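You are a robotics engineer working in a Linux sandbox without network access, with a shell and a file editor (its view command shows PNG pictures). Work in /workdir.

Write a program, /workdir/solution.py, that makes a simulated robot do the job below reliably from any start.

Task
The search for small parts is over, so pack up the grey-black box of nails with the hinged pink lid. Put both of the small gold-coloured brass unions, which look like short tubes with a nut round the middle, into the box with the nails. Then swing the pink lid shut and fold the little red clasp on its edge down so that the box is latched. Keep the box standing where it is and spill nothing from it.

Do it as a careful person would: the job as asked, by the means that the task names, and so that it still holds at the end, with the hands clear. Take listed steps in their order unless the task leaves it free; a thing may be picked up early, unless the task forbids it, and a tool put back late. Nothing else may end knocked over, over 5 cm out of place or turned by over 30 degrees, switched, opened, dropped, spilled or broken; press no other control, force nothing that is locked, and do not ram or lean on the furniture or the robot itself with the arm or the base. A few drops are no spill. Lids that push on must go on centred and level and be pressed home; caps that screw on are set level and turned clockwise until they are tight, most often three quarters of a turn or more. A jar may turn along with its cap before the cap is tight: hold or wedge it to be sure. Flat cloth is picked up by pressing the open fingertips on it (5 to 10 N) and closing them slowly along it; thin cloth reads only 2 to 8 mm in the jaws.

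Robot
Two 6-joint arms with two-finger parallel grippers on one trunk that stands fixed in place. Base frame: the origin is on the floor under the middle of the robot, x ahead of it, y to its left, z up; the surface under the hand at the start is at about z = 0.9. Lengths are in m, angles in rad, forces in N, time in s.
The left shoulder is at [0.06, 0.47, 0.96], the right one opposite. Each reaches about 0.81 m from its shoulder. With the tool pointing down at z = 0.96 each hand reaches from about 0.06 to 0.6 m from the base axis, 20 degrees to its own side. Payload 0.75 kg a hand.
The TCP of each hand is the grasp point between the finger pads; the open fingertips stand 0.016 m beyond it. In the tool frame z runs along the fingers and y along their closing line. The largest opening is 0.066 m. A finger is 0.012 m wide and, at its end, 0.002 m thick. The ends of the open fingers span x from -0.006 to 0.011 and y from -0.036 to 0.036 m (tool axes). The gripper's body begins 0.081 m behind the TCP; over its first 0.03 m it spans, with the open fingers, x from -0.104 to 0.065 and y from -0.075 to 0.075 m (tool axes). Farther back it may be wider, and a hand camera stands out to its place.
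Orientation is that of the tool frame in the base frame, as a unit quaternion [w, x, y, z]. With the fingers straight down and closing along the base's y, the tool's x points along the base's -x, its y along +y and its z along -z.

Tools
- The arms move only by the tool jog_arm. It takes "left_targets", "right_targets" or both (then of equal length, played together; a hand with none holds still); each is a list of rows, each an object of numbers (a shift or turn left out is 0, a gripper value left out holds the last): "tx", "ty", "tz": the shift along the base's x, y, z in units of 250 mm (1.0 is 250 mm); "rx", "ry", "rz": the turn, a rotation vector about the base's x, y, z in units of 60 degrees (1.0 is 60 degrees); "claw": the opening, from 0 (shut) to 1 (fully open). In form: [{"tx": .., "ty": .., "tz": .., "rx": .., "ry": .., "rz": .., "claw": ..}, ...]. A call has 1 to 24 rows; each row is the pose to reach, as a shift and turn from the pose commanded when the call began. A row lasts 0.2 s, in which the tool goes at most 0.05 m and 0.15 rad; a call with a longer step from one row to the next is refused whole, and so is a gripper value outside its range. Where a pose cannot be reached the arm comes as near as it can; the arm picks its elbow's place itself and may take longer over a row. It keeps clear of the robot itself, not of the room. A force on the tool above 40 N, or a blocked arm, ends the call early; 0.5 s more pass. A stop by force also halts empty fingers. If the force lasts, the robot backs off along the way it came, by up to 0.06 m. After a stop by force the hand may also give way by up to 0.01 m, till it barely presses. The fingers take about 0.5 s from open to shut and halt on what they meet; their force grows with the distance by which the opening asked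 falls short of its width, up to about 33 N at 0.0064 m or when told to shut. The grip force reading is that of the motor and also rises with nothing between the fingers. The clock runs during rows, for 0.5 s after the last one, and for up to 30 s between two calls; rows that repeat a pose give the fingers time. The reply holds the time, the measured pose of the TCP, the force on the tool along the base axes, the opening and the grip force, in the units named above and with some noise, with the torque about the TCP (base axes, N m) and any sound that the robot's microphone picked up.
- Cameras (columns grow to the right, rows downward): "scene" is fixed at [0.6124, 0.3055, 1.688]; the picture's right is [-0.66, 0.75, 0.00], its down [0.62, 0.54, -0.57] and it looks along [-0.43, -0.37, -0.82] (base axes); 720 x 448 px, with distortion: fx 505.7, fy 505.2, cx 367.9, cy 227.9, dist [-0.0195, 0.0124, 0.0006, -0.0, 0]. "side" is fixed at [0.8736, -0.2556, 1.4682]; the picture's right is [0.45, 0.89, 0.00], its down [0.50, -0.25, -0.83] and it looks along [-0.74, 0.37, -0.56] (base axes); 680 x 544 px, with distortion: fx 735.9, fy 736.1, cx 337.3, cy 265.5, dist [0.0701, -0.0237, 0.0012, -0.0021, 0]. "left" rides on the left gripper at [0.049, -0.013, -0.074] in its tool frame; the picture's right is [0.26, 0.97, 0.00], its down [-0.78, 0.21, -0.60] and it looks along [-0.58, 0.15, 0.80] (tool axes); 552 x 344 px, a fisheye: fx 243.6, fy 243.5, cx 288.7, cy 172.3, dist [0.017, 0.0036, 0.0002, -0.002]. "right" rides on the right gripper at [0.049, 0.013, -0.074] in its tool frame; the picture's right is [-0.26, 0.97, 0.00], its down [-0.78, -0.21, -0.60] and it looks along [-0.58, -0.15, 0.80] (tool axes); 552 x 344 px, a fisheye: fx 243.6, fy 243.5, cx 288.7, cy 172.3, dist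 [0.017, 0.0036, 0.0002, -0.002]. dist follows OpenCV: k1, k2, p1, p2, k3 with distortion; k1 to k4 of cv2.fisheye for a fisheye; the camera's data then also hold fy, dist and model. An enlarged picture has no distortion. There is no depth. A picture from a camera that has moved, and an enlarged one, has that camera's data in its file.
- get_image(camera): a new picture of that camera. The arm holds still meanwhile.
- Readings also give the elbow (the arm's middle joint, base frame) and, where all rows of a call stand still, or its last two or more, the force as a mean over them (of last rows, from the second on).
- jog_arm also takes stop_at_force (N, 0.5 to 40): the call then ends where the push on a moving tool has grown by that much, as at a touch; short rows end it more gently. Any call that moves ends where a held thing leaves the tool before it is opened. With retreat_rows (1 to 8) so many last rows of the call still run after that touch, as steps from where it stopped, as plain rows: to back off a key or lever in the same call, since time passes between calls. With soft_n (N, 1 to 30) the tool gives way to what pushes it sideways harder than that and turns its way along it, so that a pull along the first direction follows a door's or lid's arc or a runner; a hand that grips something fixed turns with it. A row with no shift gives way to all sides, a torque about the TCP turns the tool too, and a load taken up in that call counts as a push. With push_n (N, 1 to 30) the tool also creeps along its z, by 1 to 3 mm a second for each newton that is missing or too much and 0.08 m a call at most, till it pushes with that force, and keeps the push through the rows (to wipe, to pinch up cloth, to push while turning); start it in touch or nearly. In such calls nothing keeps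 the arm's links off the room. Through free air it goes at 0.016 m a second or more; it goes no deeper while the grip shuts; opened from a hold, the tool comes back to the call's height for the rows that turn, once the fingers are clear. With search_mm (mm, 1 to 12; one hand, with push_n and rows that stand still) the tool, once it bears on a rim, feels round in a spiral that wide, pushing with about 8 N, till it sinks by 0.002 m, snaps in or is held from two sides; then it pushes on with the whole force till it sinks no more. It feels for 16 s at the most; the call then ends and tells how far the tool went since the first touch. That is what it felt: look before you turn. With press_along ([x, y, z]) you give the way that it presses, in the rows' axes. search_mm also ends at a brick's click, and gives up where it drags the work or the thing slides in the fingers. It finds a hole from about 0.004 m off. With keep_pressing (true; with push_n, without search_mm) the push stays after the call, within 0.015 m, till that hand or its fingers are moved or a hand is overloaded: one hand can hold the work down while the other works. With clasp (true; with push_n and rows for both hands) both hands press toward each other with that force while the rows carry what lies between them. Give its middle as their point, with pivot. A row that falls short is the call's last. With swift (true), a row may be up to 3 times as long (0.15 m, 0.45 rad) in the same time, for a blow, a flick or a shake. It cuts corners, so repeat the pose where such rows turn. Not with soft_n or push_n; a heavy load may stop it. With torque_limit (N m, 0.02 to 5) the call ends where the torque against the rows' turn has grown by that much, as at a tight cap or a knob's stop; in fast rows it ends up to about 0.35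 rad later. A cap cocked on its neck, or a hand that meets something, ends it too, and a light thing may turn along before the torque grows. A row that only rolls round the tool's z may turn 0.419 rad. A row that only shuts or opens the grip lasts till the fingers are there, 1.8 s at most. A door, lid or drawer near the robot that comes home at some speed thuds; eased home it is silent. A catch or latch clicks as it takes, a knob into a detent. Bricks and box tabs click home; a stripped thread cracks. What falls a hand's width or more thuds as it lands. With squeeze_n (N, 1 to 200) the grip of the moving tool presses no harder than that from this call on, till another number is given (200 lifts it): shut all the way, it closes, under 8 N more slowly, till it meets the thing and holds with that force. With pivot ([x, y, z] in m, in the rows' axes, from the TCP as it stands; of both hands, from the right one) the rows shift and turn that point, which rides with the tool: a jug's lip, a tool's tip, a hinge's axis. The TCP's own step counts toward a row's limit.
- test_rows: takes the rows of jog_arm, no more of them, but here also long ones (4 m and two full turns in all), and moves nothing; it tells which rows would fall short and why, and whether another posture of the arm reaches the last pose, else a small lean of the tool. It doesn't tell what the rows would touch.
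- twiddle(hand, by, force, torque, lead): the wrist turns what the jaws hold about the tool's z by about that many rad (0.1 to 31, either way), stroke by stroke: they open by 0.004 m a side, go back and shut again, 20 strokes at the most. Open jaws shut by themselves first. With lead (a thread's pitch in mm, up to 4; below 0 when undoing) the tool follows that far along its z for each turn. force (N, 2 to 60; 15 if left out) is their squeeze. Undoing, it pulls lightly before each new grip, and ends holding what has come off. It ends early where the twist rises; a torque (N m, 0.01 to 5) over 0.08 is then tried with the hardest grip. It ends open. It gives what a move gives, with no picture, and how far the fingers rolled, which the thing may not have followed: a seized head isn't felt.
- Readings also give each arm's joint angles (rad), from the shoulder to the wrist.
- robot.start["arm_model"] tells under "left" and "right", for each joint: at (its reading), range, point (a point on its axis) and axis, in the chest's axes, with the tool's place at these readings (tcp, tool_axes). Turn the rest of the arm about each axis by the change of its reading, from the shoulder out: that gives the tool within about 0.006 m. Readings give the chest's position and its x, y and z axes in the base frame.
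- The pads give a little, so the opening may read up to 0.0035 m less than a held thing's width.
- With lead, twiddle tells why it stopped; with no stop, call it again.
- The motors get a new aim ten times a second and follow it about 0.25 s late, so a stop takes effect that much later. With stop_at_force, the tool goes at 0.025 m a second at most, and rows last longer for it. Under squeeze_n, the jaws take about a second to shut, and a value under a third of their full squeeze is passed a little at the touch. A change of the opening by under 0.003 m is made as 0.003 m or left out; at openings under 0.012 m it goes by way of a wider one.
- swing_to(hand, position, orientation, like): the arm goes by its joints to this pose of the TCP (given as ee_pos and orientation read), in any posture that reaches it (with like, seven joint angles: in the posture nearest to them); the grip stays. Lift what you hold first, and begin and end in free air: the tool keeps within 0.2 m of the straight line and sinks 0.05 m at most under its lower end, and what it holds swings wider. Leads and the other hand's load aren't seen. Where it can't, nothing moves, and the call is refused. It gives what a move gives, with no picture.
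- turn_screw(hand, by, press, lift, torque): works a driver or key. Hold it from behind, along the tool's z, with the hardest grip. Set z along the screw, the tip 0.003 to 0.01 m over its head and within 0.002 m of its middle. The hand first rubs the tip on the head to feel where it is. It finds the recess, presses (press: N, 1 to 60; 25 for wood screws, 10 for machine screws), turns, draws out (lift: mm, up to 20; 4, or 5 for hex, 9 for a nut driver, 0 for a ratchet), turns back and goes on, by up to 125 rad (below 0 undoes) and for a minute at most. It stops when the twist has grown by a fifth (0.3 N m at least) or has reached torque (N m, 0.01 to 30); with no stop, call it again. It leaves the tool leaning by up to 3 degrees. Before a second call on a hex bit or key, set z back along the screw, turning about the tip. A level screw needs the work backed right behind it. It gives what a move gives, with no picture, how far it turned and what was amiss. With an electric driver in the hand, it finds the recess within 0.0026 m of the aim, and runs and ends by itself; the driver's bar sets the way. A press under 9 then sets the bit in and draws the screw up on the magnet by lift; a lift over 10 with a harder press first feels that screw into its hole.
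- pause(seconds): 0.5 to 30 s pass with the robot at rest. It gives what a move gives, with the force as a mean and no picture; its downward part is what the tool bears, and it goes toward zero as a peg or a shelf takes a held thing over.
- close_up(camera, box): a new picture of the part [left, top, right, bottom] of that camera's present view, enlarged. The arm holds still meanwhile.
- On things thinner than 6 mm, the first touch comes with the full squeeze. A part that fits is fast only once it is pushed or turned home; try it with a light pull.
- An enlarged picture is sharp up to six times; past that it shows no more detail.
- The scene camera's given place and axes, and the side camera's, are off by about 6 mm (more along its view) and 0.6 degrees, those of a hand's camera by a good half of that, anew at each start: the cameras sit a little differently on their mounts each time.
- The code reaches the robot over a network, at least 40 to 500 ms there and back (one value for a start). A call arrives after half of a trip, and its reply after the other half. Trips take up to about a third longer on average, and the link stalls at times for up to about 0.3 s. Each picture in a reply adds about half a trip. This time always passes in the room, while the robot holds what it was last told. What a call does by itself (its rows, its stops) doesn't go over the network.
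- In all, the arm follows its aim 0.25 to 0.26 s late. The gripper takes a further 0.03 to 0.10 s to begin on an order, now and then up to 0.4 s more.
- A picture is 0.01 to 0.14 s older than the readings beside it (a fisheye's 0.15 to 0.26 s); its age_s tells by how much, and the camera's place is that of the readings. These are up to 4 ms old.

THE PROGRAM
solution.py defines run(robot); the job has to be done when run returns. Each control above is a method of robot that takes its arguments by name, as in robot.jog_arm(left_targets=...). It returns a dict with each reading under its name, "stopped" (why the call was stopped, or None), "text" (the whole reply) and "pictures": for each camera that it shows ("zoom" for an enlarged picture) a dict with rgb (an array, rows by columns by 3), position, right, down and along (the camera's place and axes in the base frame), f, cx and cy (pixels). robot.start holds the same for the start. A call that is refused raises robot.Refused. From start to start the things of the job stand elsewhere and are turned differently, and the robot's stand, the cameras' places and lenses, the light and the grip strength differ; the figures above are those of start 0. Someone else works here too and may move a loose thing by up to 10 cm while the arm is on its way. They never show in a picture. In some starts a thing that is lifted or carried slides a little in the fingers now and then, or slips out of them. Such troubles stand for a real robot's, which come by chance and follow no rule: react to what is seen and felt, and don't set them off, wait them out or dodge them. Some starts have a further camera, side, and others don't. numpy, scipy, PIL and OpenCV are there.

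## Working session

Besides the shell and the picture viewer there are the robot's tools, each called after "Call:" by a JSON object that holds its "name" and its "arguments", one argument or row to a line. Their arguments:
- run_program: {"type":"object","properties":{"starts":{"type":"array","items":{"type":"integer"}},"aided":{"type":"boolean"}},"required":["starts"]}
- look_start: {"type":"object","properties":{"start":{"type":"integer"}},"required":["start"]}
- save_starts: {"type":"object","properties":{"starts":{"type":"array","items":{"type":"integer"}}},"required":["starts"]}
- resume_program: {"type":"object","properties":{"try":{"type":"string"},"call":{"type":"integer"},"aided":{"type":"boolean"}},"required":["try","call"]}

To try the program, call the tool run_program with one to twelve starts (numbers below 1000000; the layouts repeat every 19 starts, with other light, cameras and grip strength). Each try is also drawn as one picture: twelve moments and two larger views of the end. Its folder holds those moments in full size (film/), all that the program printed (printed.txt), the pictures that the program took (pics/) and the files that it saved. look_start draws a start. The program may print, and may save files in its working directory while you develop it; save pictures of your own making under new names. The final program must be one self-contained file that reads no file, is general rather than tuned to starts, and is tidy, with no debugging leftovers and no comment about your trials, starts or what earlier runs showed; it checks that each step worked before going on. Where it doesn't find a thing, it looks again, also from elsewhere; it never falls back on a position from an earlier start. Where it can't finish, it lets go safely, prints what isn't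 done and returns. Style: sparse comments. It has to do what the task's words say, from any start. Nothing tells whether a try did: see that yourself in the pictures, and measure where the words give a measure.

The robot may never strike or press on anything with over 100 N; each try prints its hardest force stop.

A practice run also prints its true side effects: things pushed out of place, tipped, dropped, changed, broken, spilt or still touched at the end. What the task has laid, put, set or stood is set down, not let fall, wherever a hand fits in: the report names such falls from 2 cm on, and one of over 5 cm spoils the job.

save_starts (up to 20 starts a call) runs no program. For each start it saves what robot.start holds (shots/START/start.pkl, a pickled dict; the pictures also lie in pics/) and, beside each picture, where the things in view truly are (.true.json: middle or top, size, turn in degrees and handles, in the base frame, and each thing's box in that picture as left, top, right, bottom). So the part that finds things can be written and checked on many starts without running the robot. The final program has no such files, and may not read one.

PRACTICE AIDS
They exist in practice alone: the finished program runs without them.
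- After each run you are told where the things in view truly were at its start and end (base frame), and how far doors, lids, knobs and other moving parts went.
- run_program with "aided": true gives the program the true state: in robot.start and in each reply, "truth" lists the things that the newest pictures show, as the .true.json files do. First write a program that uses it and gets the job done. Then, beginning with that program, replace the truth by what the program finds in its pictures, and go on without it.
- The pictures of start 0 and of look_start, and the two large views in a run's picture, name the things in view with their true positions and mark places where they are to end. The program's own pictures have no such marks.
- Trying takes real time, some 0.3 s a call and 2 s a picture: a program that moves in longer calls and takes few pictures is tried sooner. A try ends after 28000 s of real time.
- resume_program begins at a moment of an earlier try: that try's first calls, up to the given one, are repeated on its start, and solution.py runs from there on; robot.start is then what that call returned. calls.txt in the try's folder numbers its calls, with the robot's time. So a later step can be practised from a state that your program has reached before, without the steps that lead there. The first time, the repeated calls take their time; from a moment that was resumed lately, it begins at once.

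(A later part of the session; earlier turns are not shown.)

```bash
cd /workdir && ls && wc -l src/*.py && cat mk.sh && cat src/a_core.py
```

```text
dev
mk.sh
mont.py
pics
runs
shots
solution.py
src
src_bak1
src_bak2
src_bak3
src_bak4
start0
summ.py
v
  435 src/a_core.py
  271 src/b_arm.py
  511 src/c_job.py
 1217 total
#!/bin/bash
cd /workdir; (cat src/a_core.py src/b_arm.py src/c_job.py; echo "VERBOSE=${1:-0}"; cat dev/dbg.py $2 dev/wrap.py) > solution.py; python3 -c "import ast;ast.parse(open('solution.py').read())"
"""Packs the two brass unions into the nail box, shuts its lid and latches the clasp."""
import itertools
from collections import namedtuple

import cv2
import numpy as np
from scipy.ndimage import map_coordinates
from scipy.spatial import cKDTree
from scipy.spatial.transform import Rotation

X, Y, UP = np.eye(3)
BENCH = 0.9
ROOM_GREY = np.array([90, 95, 100])

# Box frame: origin on the bench under the middle of the box, x toward the hinge.
BODY = np.array([0.0446, 0.1025, 0.034])
HINGE = np.array([0.046, 0.0, 0.035])
CLASP = np.array([-0.0445, 0.0, 0.044])
LID_TOP, LID_OPEN = 0.048, np.radians(166)
UNION_LENGTH, UNION_WIDTH = 0.024, 0.013
CARRY_HEIGHT, RELEASE_HEIGHT = 0.048, 0.0125
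# Places for the unions, where the nails lie lowest: x, y and how easily the nails there are upset.
PLACES = [(-0.026, -0.072, 0), (-0.026, -0.035, 0), (-0.026, 0.03, 8), (-0.026, 0.072, 10)]

# Hand poses are those of the point between the fingertips, TIP in the tool frame.
TIP = np.array([0.004, 0.0, 0.016])
MAX_OPENING, FULL_SQUEEZE = 0.066, 200
CREEP = 0.003  # step per row while touching the box; a jolt would shake its contents about
FRICTION_LAG = np.array([0.0025, 0.0185, 0.006, 0.003, 0.0035, 0.002])

Spot = namedtuple("Spot", "middle axis doubt")
Fit = namedtuple("Fit", "score good visible shift spread")


class Trouble(Exception):
    pass


def unit(v):
    v = np.asarray(v, float)
    return v / np.linalg.norm(v, axis=-1, keepdims=True)


def angles(first, last, step):
    return np.radians(range(first, last + 1, step))


def rot(v):
    return cv2.Rodrigues(np.asarray(v, float))[0]


def rotvec(R):
    return Rotation.from_matrix(R).as_rotvec()


def frame(z, y):
    z = unit(z)
    y = unit(y - z * np.dot(y, z))
    return np.column_stack([np.cross(y, z), y, z])


def between(a, b, step, turn=0.1):
    """Poses from a (left out) to b."""
    shift, spin = b[0] - a[0], rotvec(b[1] @ a[1].T)
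    n = int(max(np.linalg.norm(shift) / step, np.linalg.norm(spin) / turn)) + 1
    return [(a[0] + shift * i / n, rot(spin * i / n) @ a[1]) for i in range(1, n + 1)]


# ---------------------------------------------------------------- shapes

def rounded(half_x, half_y, radius, z, shift=0.0):
    angle = (np.arange(4)[:, None] + np.linspace(0, 1, 6)) * np.pi / 2
    x = np.array([[1], [-1], [-1], [1]]) * (half_x - radius) + radius * np.cos(angle)
    y = np.array([[1], [1], [-1], [-1]]) * (half_y - radius) + radius * np.sin(angle)
    return np.column_stack([x.ravel() + shift, y.ravel(), np.full(x.size, z)])


def swung(points, angle):
    return (points - HINGE) @ rot(Y * angle).T + HINGE


def outline(points, eye):
    """Samples of a convex body's silhouette, with their tangents and outward directions."""
    middle = points.mean(0)
    local = (points - eye) @ frame(middle - eye, unit([0.1, 1, 0.2]))
    hull = points[cv2.convexHull((1000 * local[:, :2] / local[:, 2:]).astype(np.float32), returnPoints=False).ravel()]
    sides = np.roll(hull, -1, 0) - hull
    ends = np.r_[0, np.cumsum(np.linalg.norm(sides, axis=1))]
    along = np.arange(0.002, ends[-1], 0.004)
    k = np.searchsorted(ends, along) - 1
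    samples = hull[k] + unit(sides[k]) * (along - ends[k])[:, None]
    return np.stack([samples, unit(sides[k]), unit(samples - middle)])


def box_edges(eye, lid_angle):
    lid = np.vstack([rounded(0.044, 0.103, 0.0123, 0.0368, 0.0012), rounded(0.044, 0.103, 0.0123, 0.0468, 0.0012),
                     rounded(0.0428, 0.1018, 0.0111, 0.048, 0.0012)])
    lid = outline(swung(lid, lid_angle), eye)
    if lid_angle == 0:
        return lid
    rim = outline(rounded(BODY[0], BODY[1], 0.0125, BODY[2]), eye)
    return np.concatenate([lid[:, lid[0, :, 0] > HINGE[0] + 0.01], rim[:, rim[0, :, 0] < HINGE[0] - 0.01]], 1)


def finger_edges(opening):
    """The edges of both fingertips as the hand camera sees them, measured from TIP."""
    back, across = np.linspace(0.002, 0.03, 14), np.linspace(0.0015, 0.0085, 6)
    lines = [([0.0049, 0.0016, 0], [0.204, 0.425, -1], [1, 1, 0.6], back),
             ([-0.0051, 0, 0], [-0.357, 0.099, -1], [-1, -1, 0], back),
             ([-0.0051, 0, 0], X, [0, -1, 1], across)]
    rows = [(start + Y * opening / 2 + t * np.array(way), unit(way), unit(out))
            for start, way, out, steps in lines for t in steps]
    one = np.array(rows).transpose(1, 0, 2)
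    return np.concatenate([one, one * [1, -1, 1]], 1)


def finger_points(opening, grow=0.0):
    """Points on the outside of each finger, measured from TIP."""
    back = np.array([0, 0.004, 0.009, 0.015, 0.022, 0.03, 0.04, 0.05, 0.062, 0.074])
    knots = [0, 0.035, 0.05, 0.074]
    low = np.interp(back, knots, [-0.005, -0.018, -0.024, -0.028]) - grow
    high = np.interp(back, knots, [0.005, 0.012, 0.022, 0.032]) + grow
    outer = np.interp(back, knots, [0.0016, 0.017, 0.022, 0.023]) + grow
    one = np.vstack([np.column_stack([x, opening / 2 + y, grow - back])
                     for x in (low, high) for y in (0 * back - grow, outer)])
    return one, one * [1, -1, 1]


def palm_points():
    """Points on the outside of the gripper's body and its camera, measured from TIP."""
    body = (-0.108, 0.03), (-0.07, 0.03), (-0.03, 0.04), (-0.024, 0.075), (0.028, 0.075), (0.035, 0.04)
    camera = (0.045, -0.08), (0.066, -0.092), (0.06, -0.115)
    return np.array([[x, side * y, z] for side in (1, -1) for z in (-0.092, -0.127) for x, y in body]
                    + [[x, side * 0.025, z] for side in (1, 0, -1) for x, z in camera])


def union_points(spot):
    around = 0.005 * np.vstack([np.eye(3), -np.eye(3)])
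    return np.vstack([spot.middle + along * spot.axis + around for along in (-0.008, 0.008)])


def gap_to(points, low, high):
    outside = np.maximum(low - points, points - high)
    return (np.linalg.norm(np.maximum(outside, 0), axis=1) + np.minimum(outside.max(1), 0)).min()


def gap_to_lid(points, lid_angle):
    shut = swung(points, -lid_angle)
    return min(gap_to(shut, [-0.044, -0.103, 0.036], [0.046, 0.103, 0.048]),
               gap_to(shut, [-0.067, -0.013, 0.03], [-0.044, 0.013, 0.046]))


def gap_to_box(points, lid_angle):
    return min(gap_to(points, BODY * [-1, -1, 0], BODY), gap_to_lid(points, lid_angle))


def gap_to_walls(points, lid_angle):
    quarter = np.column_stack([np.abs(points[:, :2]), points[:, 2]])
    return min(gap_to(quarter, [BODY[0] - 0.004, 0, 0], BODY), gap_to(quarter, [0, BODY[1] - 0.005, 0], BODY),
               gap_to_lid(points, lid_angle))


# ---------------------------------------------------------------- seeing

def white_balance(picture):
    """Gains that take out a camera's colour cast and exposure, from a picture of much of the room."""
    rgb = picture["rgb"].reshape(-1, 3).astype(float)
    tones = rgb[(rgb.min(1) > 25) & (rgb.max(1) < 235)]
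    return np.float32(ROOM_GREY / np.median(tones / tones[:, 1:2], 0) / np.median(tones[:, 1]))


class View:
    def __init__(self, picture, gains=1):
        self.rgb = picture["rgb"].astype(np.float32)
        self.balanced = np.where(self.rgb > 250, 255, np.minimum(self.rgb * gains, 255))
        self.p = np.array(picture["position"], float)
        axes = np.column_stack([picture["right"], picture["down"], picture["along"]])
        self.R = Rotation.from_matrix(axes).as_matrix()
        self.f = np.array([picture["f"], picture.get("fy", picture["f"])], float)
        self.c = np.array([picture["cx"], picture["cy"]], float)
        self.fisheye = picture.get("model") == "fisheye"
        self.dist = np.array(picture.get("dist", np.zeros(5)), float)
        rows, columns = np.indices(self.rgb.shape[:2])
        black_rim = (np.hypot(columns - self.c[0], rows - self.c[1]) > self.f[0]) & (self.rgb.max(2) < 6)
        self.hidden = cv2.dilate((black_rim & self.fisheye).astype(np.uint8), np.ones((11, 11), np.uint8))

    def pixels(self, local):
        x, y, z = np.moveaxis(local, -1, 0)
        d = self.dist
        if self.fisheye:
            r = np.hypot(x, y) + 1e-12
            t = np.arctan2(r, z)
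            k = t * np.polyval([d[3], d[2], d[1], d[0], 1], t * t) / r
            return np.stack([x * k, y * k], -1) * self.f + self.c
        x, y = x / np.maximum(z, 1e-3), y / np.maximum(z, 1e-3)
        r2 = np.minimum(x * x + y * y, 1.5)
        k = np.polyval([d[4], d[1], d[0], 1], r2)
        return np.stack([x * k + 2 * d[2] * x * y + d[3] * (r2 + 2 * x * x),
                         y * k + 2 * d[3] * x * y + d[2] * (r2 + 2 * y * y)], -1) * self.f + self.c

    def project(self, points):
        return self.pixels((points - self.p) @ self.R)

    def rays(self, uv):
        K = np.array([[self.f[0], 0, self.c[0]], [0, self.f[1], self.c[1]], [0, 0, 1]])
        undo = cv2.fisheye.undistortPoints if self.fisheye else cv2.undistortPoints
        xy = undo(np.array(uv, float).reshape(-1, 1, 2), K, self.dist).reshape(-1, 2)
        return unit(np.column_stack([xy, np.ones(len(xy))])) @ self.R.T

    def colours(self, blur):
        return np.moveaxis(cv2.GaussianBlur(self.balanced, (0, 0), blur), -1, 0)

    def pink(self):
        r, g, b = self.colours(1)
        return (r > 150) & ((r - g > 0.07 * r) | (r > 245)) & (r - g < 0.5 * r) & (np.abs(g - b) < 0.12 * r)

    def gold(self):
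        r, g, b = self.colours(0.7)
        warm = (r + g) / 2
        return ((warm - b > 0.26 * warm + 6) & (g > 0.65 * r) & (g < 1.1 * r)).astype(np.uint8)

    def share(self, mask, points):
        """The part of these points, among those in sight, that falls on the mask."""
        uv = self.project(points)
        in_sight = sample(self.hidden, uv, 0, 1) == 0
        return sample(mask.astype(np.uint8), uv, 0)[in_sight].sum() / (in_sight.sum() + 3)

    def bright_red(self):
        return (3 * self.rgb[..., 0] - self.rgb[..., 1] - self.rgb[..., 2]) / 8

    def dark(self):
        return -self.rgb.mean(2) / 2.5


def sample(image, uv, order=1, outside=0.0):
    return map_coordinates(image, [uv[..., 1], uv[..., 0]], order=order, cval=outside)


class EdgeFit:
    """Finds the camera's pose from a model's edges, as a shift and turn from a guess."""

    def __init__(self, view, image, edges, p, R, spread):
        self.view, self.edges, self.p, self.R, self.prior = view, edges, p, R, np.linalg.inv(spread)
        self.image = cv2.GaussianBlur(image, (0, 0), 0.7)

    def pixels(self, points, d):
        return self.view.pixels((points - self.p - d[:3]) @ (rot(d[3:]) @ self.R))

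    def lines(self, d):
        points, along, out = self.edges(self.p + d[:3])
        uv = self.pixels(points, d)
        tangent = unit(self.pixels(points + 1e-4 * along, d) - uv)
        normal = tangent[:, ::-1] * [1, -1]
        normal *= np.sign(np.sum((self.pixels(points + 1e-4 * out, d) - uv) * normal, 1))[:, None]
        return points, uv, tangent, normal

    def misses(self, points, uv, normal, d):
        """How far each edge lies from uv, in pixels, and how that changes with the pose."""
        miss = [np.sum((self.pixels(points, d + e) - uv) * normal, 1) for e in 1e-5 * np.eye(7, 6, -1)]
        return miss[0], (np.array(miss[1:]) - miss[0]).T / 1e-5

    def guesses(self):
        """Random search from coarse to fine, for poses that put the edges on steps in the picture."""
        points, uv, _, normal = (a[::2] for a in self.lines(np.zeros(6)))
        J = self.misses(points, uv, normal, np.zeros(6))[1]
        rng, seeds = np.random.default_rng(0), np.zeros((1, 6))
        for blur, stride, keep in ((5, np.inf, 64), (4, 4, 40), (3, 4, 24), (2.5, 2.5, 12), (2, 2, 8), (1.5, 1, 5)):
            root = np.linalg.cholesky(np.linalg.inv(J.T @ J / len(J) / stride ** 2 + self.prior))
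            d = seeds[:, None] + np.linspace(0, 2, 4000 // len(seeds))[:, None] ** 0.4 * (
                rng.standard_normal((len(seeds), 4000 // len(seeds), 6)) @ root.T)
            flat = d.reshape(-1, 6)
            turns = Rotation.from_rotvec(flat[:, 3:]).as_matrix() @ self.R
            uv = self.view.pixels((points - self.p - flat[:, None, :3]) @ turns)
            slopes = np.gradient(blur * cv2.GaussianBlur(self.image, (0, 0), blur))
            gy, gx = (sample(g * (self.view.hidden == 0), uv, 0) for g in slopes)
            score = np.clip(-gx * normal[:, 0] - gy * normal[:, 1], -2, 8).sum(1) - np.sum(flat @ self.prior * flat, 1)
            if len(seeds) > 1:
                winners = score.reshape(d.shape[:2]).argmax(1) + np.arange(len(seeds)) * d.shape[1]
                flat, score = flat[winners], score[winners]
            seeds = flat[np.argsort(-score)[:keep]]
        return seeds

    def measure(self, d, reach):
        points, uv, tangent, normal = self.lines(d)
        steps = np.arange(-reach - 1, reach + 1.1, 0.5)
        across = uv[:, None] + steps[:, None] * normal[:, None]
        profile = sum(sample(self.image, across + k * tangent[:, None]) for k in (-1.5, 0, 1.5)) / 3
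        hidden = sample(self.view.hidden, across, 0, 1) > 0
        drop = -np.gradient(profile, 0.5, axis=1) * ~hidden
        k = 1 + np.argmax((drop * np.exp(-0.5 * (steps / (reach + 1)) ** 2))[:, 1:-1], 1)
        a, b, c = (drop[np.arange(len(k)), k + i] for i in (-1, 0, 1))
        offset = steps[k] + 0.5 * np.clip(0.5 * (a - c) / np.minimum(a - 2 * b + c, -1e-6), -1, 1)
        visible = ~hidden[:, len(steps) // 2]
        ok = visible & (b > 1)
        return points[ok], (uv + offset[:, None] * normal)[ok], normal[ok], b[ok], visible.sum()

    def refine(self, d):
        for reach in (7, 5, 3, 3, 2, 2):
            points, uv, normal, strength, visible = self.measure(d, reach)
            noise = np.hypot(0.5, 0.0004 * self.view.f[0] / np.linalg.norm(points - self.p, axis=1))
            scale = np.maximum(noise, reach / 3)
            for _ in range(3):
                miss, J = self.misses(points, uv, normal, d)
                weight = 0.25 / (1 + (miss / scale) ** 2) ** 2 / scale ** 2
                H = J.T @ (J * weight[:, None]) + self.prior
                d = d - np.linalg.solve(H, J.T @ (weight * miss) + self.prior @ d)
        miss = np.abs(miss) / (1.6 * noise)
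        score = np.sum(np.minimum(strength, 8) / (1 + miss ** 4)) - 2 * d @ self.prior @ d
        return Fit(score, np.sum(miss < 1), visible, d, np.linalg.inv(H))

    def best(self):
        return max((self.refine(d) for d in self.guesses()), key=lambda fit: fit.score)


class Belief:
    """Kalman filter over each arm's joint offsets and camera mount, and the pose of the box."""

    ARM = [0.015, 0.025, 0.03, 0.035, 0.045, 0.045] + [0.004] * 3 + [0.007] * 3

    def __init__(self):
        self.x = np.r_[np.zeros(26), BENCH, 0.0]
        self.P = np.diag(np.square(self.ARM * 2 + [0, 0, 0.004, 0]))

    def box(self, x=None):
        x = self.x if x is None else x
        return x[24:27], rot(UP * x[27])

    def to_base(self, points):
        p, R = self.box()
        return p + np.asarray(points, float) @ R.T

    def to_box(self, points):
        p, R = self.box()
        return (points - p) @ R

    def loosen(self, where, by):
        self.P[where, where] += np.square(by)

    def box_may_have_moved(self, by):
        self.loosen([24, 25, 27], [by, by, 6 * by])

    def put_box(self, x, y, yaw):
        self.x[[24, 25, 27]] = x, y, yaw
        self.box_may_have_moved(0.01)

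    def doubt_arm(self, first):
        self.loosen(first + np.arange(6), 0.5 * np.array(self.ARM[:6]))

    def slopes(self, function):
        here = function(self.x)
        return np.array([(function(self.x + e) - here) / 1e-5 for e in 1e-5 * np.eye(len(self.x))]).T

    def learn(self, miss, noise):
        """Takes in that the number miss(x) is zero, within this noise."""
        a = self.slopes(miss)
        gain = self.P @ a / (a @ self.P @ a + noise ** 2)
        self.x, self.P = self.x - gain * miss(self.x), self.P - np.outer(gain, a @ self.P)

    def fit(self, view, image, edges, camera, slack, least, share=0.78):
        """Fits the edges from camera(x), the camera's pose in their frame, and learns from a good fit."""
        p, R = camera(self.x)

        def shift(x):
            p2, R2 = camera(x)
            return np.r_[p2 - p, rotvec(R2 @ R.T)]

        A = self.slopes(shift)
        known = A @ self.P @ A.T
        spread = known + np.diag(np.square(np.repeat(slack, 3)))
        _, good, visible, d, after = EdgeFit(view, image, edges, p, R, spread).best()
        if good < max(least, share * visible) or d @ np.linalg.solve(spread, d) > 40:
            return False
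        wanted = known @ np.linalg.solve(spread, d)
        for _ in range(2):
            self.x = self.x + self.P @ A.T @ np.linalg.solve(known, wanted - shift(self.x))
        gain = self.P @ A.T @ np.linalg.inv(spread)
        self.P = self.P - gain @ (spread - after) @ gain.T
        return True


def locate_box(views, bench, lid_angle):
    """Rough x, y and yaw of the box, from the pink of its lid and the rust of its nails."""
    cell, half = 0.004, 42
    grid = np.stack(np.meshgrid(np.arange(0, 0.85, cell), np.arange(-0.7, 0.7, cell), indexing="ij"), -1)
    pink, rust = np.zeros((2,) + grid.shape[:2], np.float32)
    for view in views:
        (r, g, b), is_pink = view.colours(1), view.pink()
        is_rust = (r > b + 2) & (r > g) & (r > 70) & ~is_pink
        for layer, mask, z in ((pink, is_pink, 0.045), (rust, is_rust, 0.018)):
            uv = view.project(np.dstack([grid, np.full(grid.shape[:2], bench + z)]))
            layer += sample(mask.astype(np.float32), uv)
    patch = np.stack(np.mgrid[-half:half + 1, -half:half + 1], -1) * cell
    lid_x = swung(UP * 0.042, lid_angle)[0]
    best = (0, None)
    for yaw in angles(-180, 177, 3):
        u, v = np.moveaxis(patch @ rot(UP * yaw)[:2, :2], -1, 0)
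        off_lid = np.maximum(np.abs(u - lid_x) - 0.044, np.abs(v) - 0.103)
        lid, body = off_lid < 0, (np.abs(u) < 0.04) & (np.abs(v) < 0.1)
        shape = lid - 0.5 * (~lid & (off_lid < 0.02))
        score = (cv2.matchTemplate(np.minimum(pink, 1.2), shape.astype(np.float32), cv2.TM_CCORR) / lid.sum()
                 + 0.2 * cv2.matchTemplate(np.minimum(rust, 1), body.astype(np.float32), cv2.TM_CCORR) / body.sum())
        i, j = np.unravel_index(score.argmax(), score.shape)
        if score[i, j] > max(best[0], 0.4):
            best = (score[i, j], (*grid[i + half, j + half], yaw))
    return best[1]


def gold_spots(view, height):
    """Union-sized patches of brass, taken to lie at this height."""
    (r, g, b), gold = view.colours(0.7), view.gold()
    glare = (np.minimum(r, g) > np.maximum(170, b + 8)) & (cv2.dilate(gold, np.ones((11, 11), np.uint8)) > 0)
    joined = cv2.morphologyEx(gold | glare, cv2.MORPH_CLOSE, np.ones((5, 5), np.uint8))
    count, labels, stats, centres = cv2.connectedComponentsWithStats(joined)
    spots = []
    for k in range(1, count):
        ray = view.rays(centres[k])[0]
        if ray[2] > -0.35 or stats[k, 4] < 10:
            continue
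        depth = (height - view.p[2]) / ray[2]
        area = stats[k, 4] * (depth / view.f[0]) ** 2
        if not 6e-5 < area < 5.5e-4:
            continue
        patch = labels == k
        richness = np.percentile(1 - 2 * b[patch] / (r + g + 1)[patch], 88)
        rays = view.rays(np.argwhere(patch)[:, ::-1])
        flat = rays * (depth / (rays @ ray))[:, None] - ray * depth
        _, sizes, axes = np.linalg.svd(flat - flat.mean(0), full_matrices=False)
        length, width = sizes[:2] * np.sqrt(12 / len(flat))
        if richness > 0.4 and 0.01 < length < 0.034 and 0.005 < width < 0.02:
            size = 2 * int(0.012 * view.f[0] / depth) + 3
            around = (cv2.dilate(patch.astype(np.uint8), np.ones((size, size), np.uint8)) > 0) & ~patch
            doubt = 10 * max(0, 0.55 - richness) + 3 * np.mean(g[around] > 130) + abs(np.log(area / 2.5e-4))
            spots.append(Spot(view.p + ray * depth, unit(np.cross(np.cross(ray, axes[0]), UP)), doubt))
    return spots
```

```bash
cd /workdir && cat src/b_arm.py
```

```text
# ---------------------------------------------------------------- moving

class Arm:
    """One arm's kinematics and readings, and the pose that it was last told."""

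    def __init__(self, start, side, belief):
        self.side, self.belief = side, belief
        self.first = 0 if side == "left" else 12
        model = start["arm_model"][side]
        chest, origin = np.array(start["chest axes"], float).T, np.array(start["chest position"], float)
        self.joints = [i for i, axis in enumerate(model["axis"]) if np.linalg.norm(axis) > 0.5]
        self.zero, self.limits, points, axes = (
            np.array(model[key], float)[self.joints] for key in ("at", "range", "point", "axis"))
        self.points, self.axes = points @ chest.T + origin, unit(axes @ chest.T)
        self.tool = Rotation.from_matrix(chest @ np.array(model["tool_axes"], float).T).as_matrix()
        self.tip = chest @ model["tcp"] + origin + self.tool @ TIP
        self.base, self.shoulder = self.points[0], self.points[1]
        self.read(start)
        self.aim, self.told, self.claw = self.q, self.chain(self.q)[:2], 1.0
        self.lens = View(start["pictures"][side])
        self.lens.hidden[:15] = 1
        self.mount = (self.lens.p - self.told[0]) @ self.told[1], self.told[1].T @ self.lens.R
        self.hide_fingers(self.lens, MAX_OPENING, 0.004)

    def read(self, reply):
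        self.q = np.array(reply[self.side + "_joint angles"], float)[self.joints]
        self.opening = reply[self.side + "_grip_width"]
        self.force = np.array(reply[self.side + "_force"], float)

    def chain(self, q):
        R, t, points, axes = np.eye(3), np.zeros(3), [], []
        for point, axis, angle in zip(self.points, self.axes, q - self.zero):
            points.append(R @ point + t)
            axes.append(R @ axis)
            R = R @ rot(axis * angle)
            t = points[-1] - R @ point
        return R @ self.tip + t, R @ self.tool, np.array(points), np.array(axes)

    def pose(self, q=None, x=None):
        x = self.belief.x if x is None else x
        return self.chain((self.q if q is None else q) + x[self.first:self.first + 6])[:2]

    def camera_on_hand(self, x):
        error = x[self.first + 6:self.first + 12]
        return self.mount[0] + error[:3], rot(error[3:]) @ self.mount[1]

    def camera(self, x):
        (p, R), (cp, cR) = self.pose(x=x), self.camera_on_hand(x)
        return p + R @ cp, R @ cR

    def hide_fingers(self, view, opening, margin):
        view.p, view.R = self.camera_on_hand(self.belief.x)
        for points in finger_points(opening, margin):
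            uv = view.project(points)
            below = uv * [1, 0] + [0, len(view.hidden)]
            cv2.fillConvexPoly(view.hidden, cv2.convexHull(np.vstack([uv, below]).astype(np.int32)), 1)

    def unseen(self, points, p, R):
        """The part of these points that the camera would miss from this pose of the open hand."""
        return sample(self.lens.hidden, self.lens.project((points - p) @ R), 0, 1).mean()

    def solve(self, p, R, q=None):
        """Joint readings that put the fingertips at this pose, or None if that is out of easy reach."""
        offsets, fresh = self.belief.x[self.first:self.first + 6], q is None
        if fresh:
            q = self.zero.copy()
            old, new = self.points[4] - self.base, p - 0.216 * R[:, 2] - self.base
            q[0] += np.arctan2(np.cross(old, new)[2], old[:2] @ new[:2]) * self.axes[0, 2]
            q[1:] = 0.1, 1.3, 0, 1.4, 0
            _, R0, _, axes = self.chain(q)
            q[5] = np.arctan2(np.cross(R0[:, 0], R[:, 0]) @ axes[5], R0[:, 0] @ R[:, 0])
        q = q + offsets
        for _ in range(25):
            p0, R0, points, axes = self.chain(q)
            miss = np.r_[p - p0, cv2.Rodrigues(R @ R0.T)[0].ravel()]
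            if np.abs(miss).max() < 1e-4:
                q = q - offsets
                if fresh:
                    q[5] = (q[5] + np.pi) % (2 * np.pi) - np.pi
                inside = np.all((q > self.limits[:, 0] + 0.07) & (q < self.limits[:, 1] - 0.07))
                return q if inside and q[2] > 0.4 and q[4] > 0.2 else None
            J = np.vstack([np.cross(axes, p0 - points).T, axes.T])
            step = J.T @ np.linalg.solve(J @ J.T + 1e-5 * np.eye(6), miss)
            q = q + step * min(1, 0.5 / np.abs(step).max())
        return None

    def strain(self, poses):
        """How awkward the worst of these poses is; infinite if the arm cannot pass through them."""
        q, worst = None, 0.0
        for p, R in poses:
            q = self.solve(p, R, q)
            if q is None or q[2] < 0.7 or q[4] < 0.3 or abs(q[5]) > 2.85:
                return np.inf
            worst = max(worst, 4 * max(0, 1.05 - q[2]) + 2 * max(0, 0.6 - q[4]) + 0.1 * abs(q[5]))
        return worst

    def path(self, poses, step, turn=0.1):
        """Joint readings along straight lines through these poses."""
        path, last = [self.q], self.pose()
        for pose in poses:
            for p, R in between(last, pose, step, turn):
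                q = self.solve(p, R, path[-1])
                if q is not None:
                    path.append(q)
            last = pose
        if np.linalg.norm(self.pose(path[-1])[0] - last[0]) > 0.002:
            raise Trouble(f"the {self.side} arm cannot reach a pose that it needs")
        return path[1:] or path

    def raised(self, q, height):
        """Joint readings that lift the hand from q to this height by the shoulder alone, which is always in reach."""
        path = [q]
        while self.pose(path[-1])[0][2] < height and len(path) < 20:
            path.append(path[-1] - [0, 0.03, 0, 0, 0, 0])
        return path[1:] or path

    def aims(self, path):
        """Leads each joint by the lag that its friction causes."""
        aims, last, way = [], self.q, np.zeros(6)
        for q in path:
            moves = np.abs(q - last) > 0.002
            way, last = np.where(moves, np.sign(q - last), way), np.where(moves, q, last)
            aims.append(q + way * FRICTION_LAG)
        return aims

    def assume(self, aim):
        self.aim, self.told = aim, self.chain(aim)[:2]

    def row(self, pose, claw):
        shift = (pose[0] - pose[1] @ TIP - self.told[0] + self.told[1] @ TIP) / 0.25
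        spin = rotvec(pose[1] @ self.told[1].T) / (np.pi / 3)
        return dict(zip(("tx", "ty", "tz", "rx", "ry", "rz", "claw"), map(float, (*shift, *spin, claw))))


class Body:
    """The robot: its calls, its pictures and the belief that they build up."""

    def __init__(self, robot):
        self.robot, self.belief = robot, Belief()
        self.arms = [Arm(robot.start, side, self.belief) for side in ("left", "right")]
        self.gains = {name: white_balance(picture) for name, picture in robot.start["pictures"].items()}
        self.fixed = [name for name in ("scene", "side") if name in robot.start["pictures"]]
        self.lid_angle, self.lid_touched, self.heard = LID_OPEN, False, ""

    @property
    def bench(self):
        return self.belief.x[26]

    def take(self, reply):
        for arm in self.arms:
            arm.read(reply)
        self.heard += "".join(line for line in reply["text"].split("\n") if line.startswith("heard"))
        return reply

    def drive(self, aims, openings=None, **options):
        """Plays lists of joint aims, one list an arm. Returns False if the robot stopped early."""
        poses = {arm: [arm.told] + [arm.chain(q)[:2] for q in qs] for arm, qs in aims.items()}
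        rows = []
        for i in range(max(map(len, aims.values()))):
            parts = {arm: between(ps[min(i, len(ps) - 1)], ps[min(i + 1, len(ps) - 1)], 0.042, 0.13)
                     for arm, ps in poses.items()}
            claw = {arm: openings[i] / MAX_OPENING if openings else arm.claw for arm in aims}
            for k in range(max(map(len, parts.values()))):
                rows.append({arm: (ps[min(k, len(ps) - 1)], claw[arm]) for arm, ps in parts.items()})
        rows.append(rows[-1])
        for i in range(0, len(rows), 22):
            part = rows[i:i + 22]
            reply = self.take(self.robot.jog_arm(
                **{arm.side + "_targets": [arm.row(*row[arm]) for row in part] for arm in aims}, **options))
            for arm in aims:
                arm.aim, (arm.told, arm.claw) = aims[arm][-1], part[-1][arm]
                if reply["stopped"]:
                    arm.assume(arm.q)
            if reply["stopped"]:
                return False
        return True

    def follow(self, paths, free=True, **options):
        aims = {arm: arm.aims(path) for arm, path in paths.items()}
        if not self.drive(aims, **options):
            return False
        if free:
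            for arm, path in paths.items():
                arm.assume(arm.aim + 0.8 * (arm.q - path[-1]))
        return True

    def move(self, arm, poses, step=0.015, tolerance=None, **options):
        if not self.follow({arm: arm.path(poses, step)}, **options):
            return False
        for _ in range(4 if tolerance else 0):
            if np.linalg.norm(arm.pose()[0] - poses[-1][0]) < tolerance:
                break
            if not self.follow({arm: arm.path(poses[-1:], 0.005)}, **options):
                return False
        return True

    def overhead(self, arm, p, R):
        """A path that keeps well over everything on the bench, and ends at or over this pose."""
        level, goal = self.bench + 0.1, arm.solve(p, R)
        if goal is None:
            raise Trouble(f"the {arm.side} arm cannot reach a pose that it needs")
        path = arm.raised(arm.q, level)
        q0, q1 = path[-1], arm.raised(goal, level)[-1]
        p0, above = arm.pose(q0)[0], arm.pose(q1)[0]
        n = int(max(np.linalg.norm(above - p0) / 0.025, np.abs(q1 - q0).max() / 0.1)) + 1
        for s in np.arange(1, n + 1) / n:
            q = q0 + s * (q1 - q0)
            straight = arm.solve(p0 + s * (above - p0), arm.pose(q)[1], q)
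            path.append(q if straight is None else straight)
        return path

    def travel(self, arm, p, R, opening=None, tolerance=0.004):
        path = self.overhead(arm, p, R)
        if opening is not None:
            arm.claw = opening / MAX_OPENING
        if not (self.follow({arm: path}) and self.move(arm, [(p, R)], tolerance=tolerance)):
            raise Trouble(f"the {arm.side} arm was stopped on its way")

    def grip(self, arm, opening, squeeze=FULL_SQUEEZE):
        arm.claw = min(1.0, opening / MAX_OPENING)
        rows = [arm.row(arm.told, arm.claw)] * 3
        self.take(self.robot.jog_arm(**{arm.side + "_targets": rows}, squeeze_n=squeeze))

    def ease(self, arm, aim):
        n = int(np.linalg.norm(arm.chain(aim)[0] - arm.told[0]) / CREEP) + 1
        return self.drive({arm: list(np.linspace(arm.aim, aim, n + 1)[1:])})

    def press(self, arm, depth):
        """Lowers the aim of a hand that already bears on something."""
        p, R = arm.pose(arm.aim)
        aim = arm.solve(p - depth * UP, R, arm.aim)
        return aim is None or self.ease(arm, aim)

    def park(self, *arms):
        paths = {}
        for arm in arms:
            p = np.array([arm.base[0] + 0.22, 0.85 * arm.base[1], self.bench + 0.2])
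            if np.linalg.norm(arm.pose()[0] - p) > 0.04:
                paths[arm] = self.overhead(arm, p, frame(-UP, Y))
        if paths and not self.follow(paths):
            raise Trouble("an arm was stopped on its way back")

    def picture(self, name):
        return View(self.robot.get_image(camera=name)["pictures"][name], self.gains[name])

    def look(self, arm, least=30, share=0.78):
        """A hand camera's picture, which also refines the belief; tells whether the box was found in it."""
        view, belief = self.picture(arm.side), self.belief
        if arm.opening > MAX_OPENING - 0.002:
            edges = finger_edges(arm.opening)
            belief.fit(view, view.dark(), lambda eye: edges, arm.camera_on_hand, (0.0005, 0.001), 35)
        arm.hide_fingers(view, arm.opening, 0.002)
        view.p, view.R = arm.camera(belief.x)
        top = np.array(list(itertools.product(np.linspace(-0.03, 0.03, 7), np.linspace(-0.08, 0.08, 17), [LID_TOP])))
        if self.lid_touched:
            light = view.colours(2)[0] > 160
            match, angle = max((view.share(light, belief.to_base(swung(top, a))), a) for a in (0, LID_OPEN))
            if match > 0.6:
                self.lid_angle = angle

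        def camera(x):
            (p, R), (box_p, box_R) = arm.camera(x), belief.box(x)
            return (p - box_p) @ box_R, box_R.T @ R

        belief.loosen(np.arange(6) + arm.first, 0.0007)
        found = belief.fit(view, view.bright_red(), lambda eye: box_edges(eye, self.lid_angle),
                           camera, (0.0006, 0.002), least, share)
        view.p, view.R = arm.camera(belief.x)
        return view, found
```

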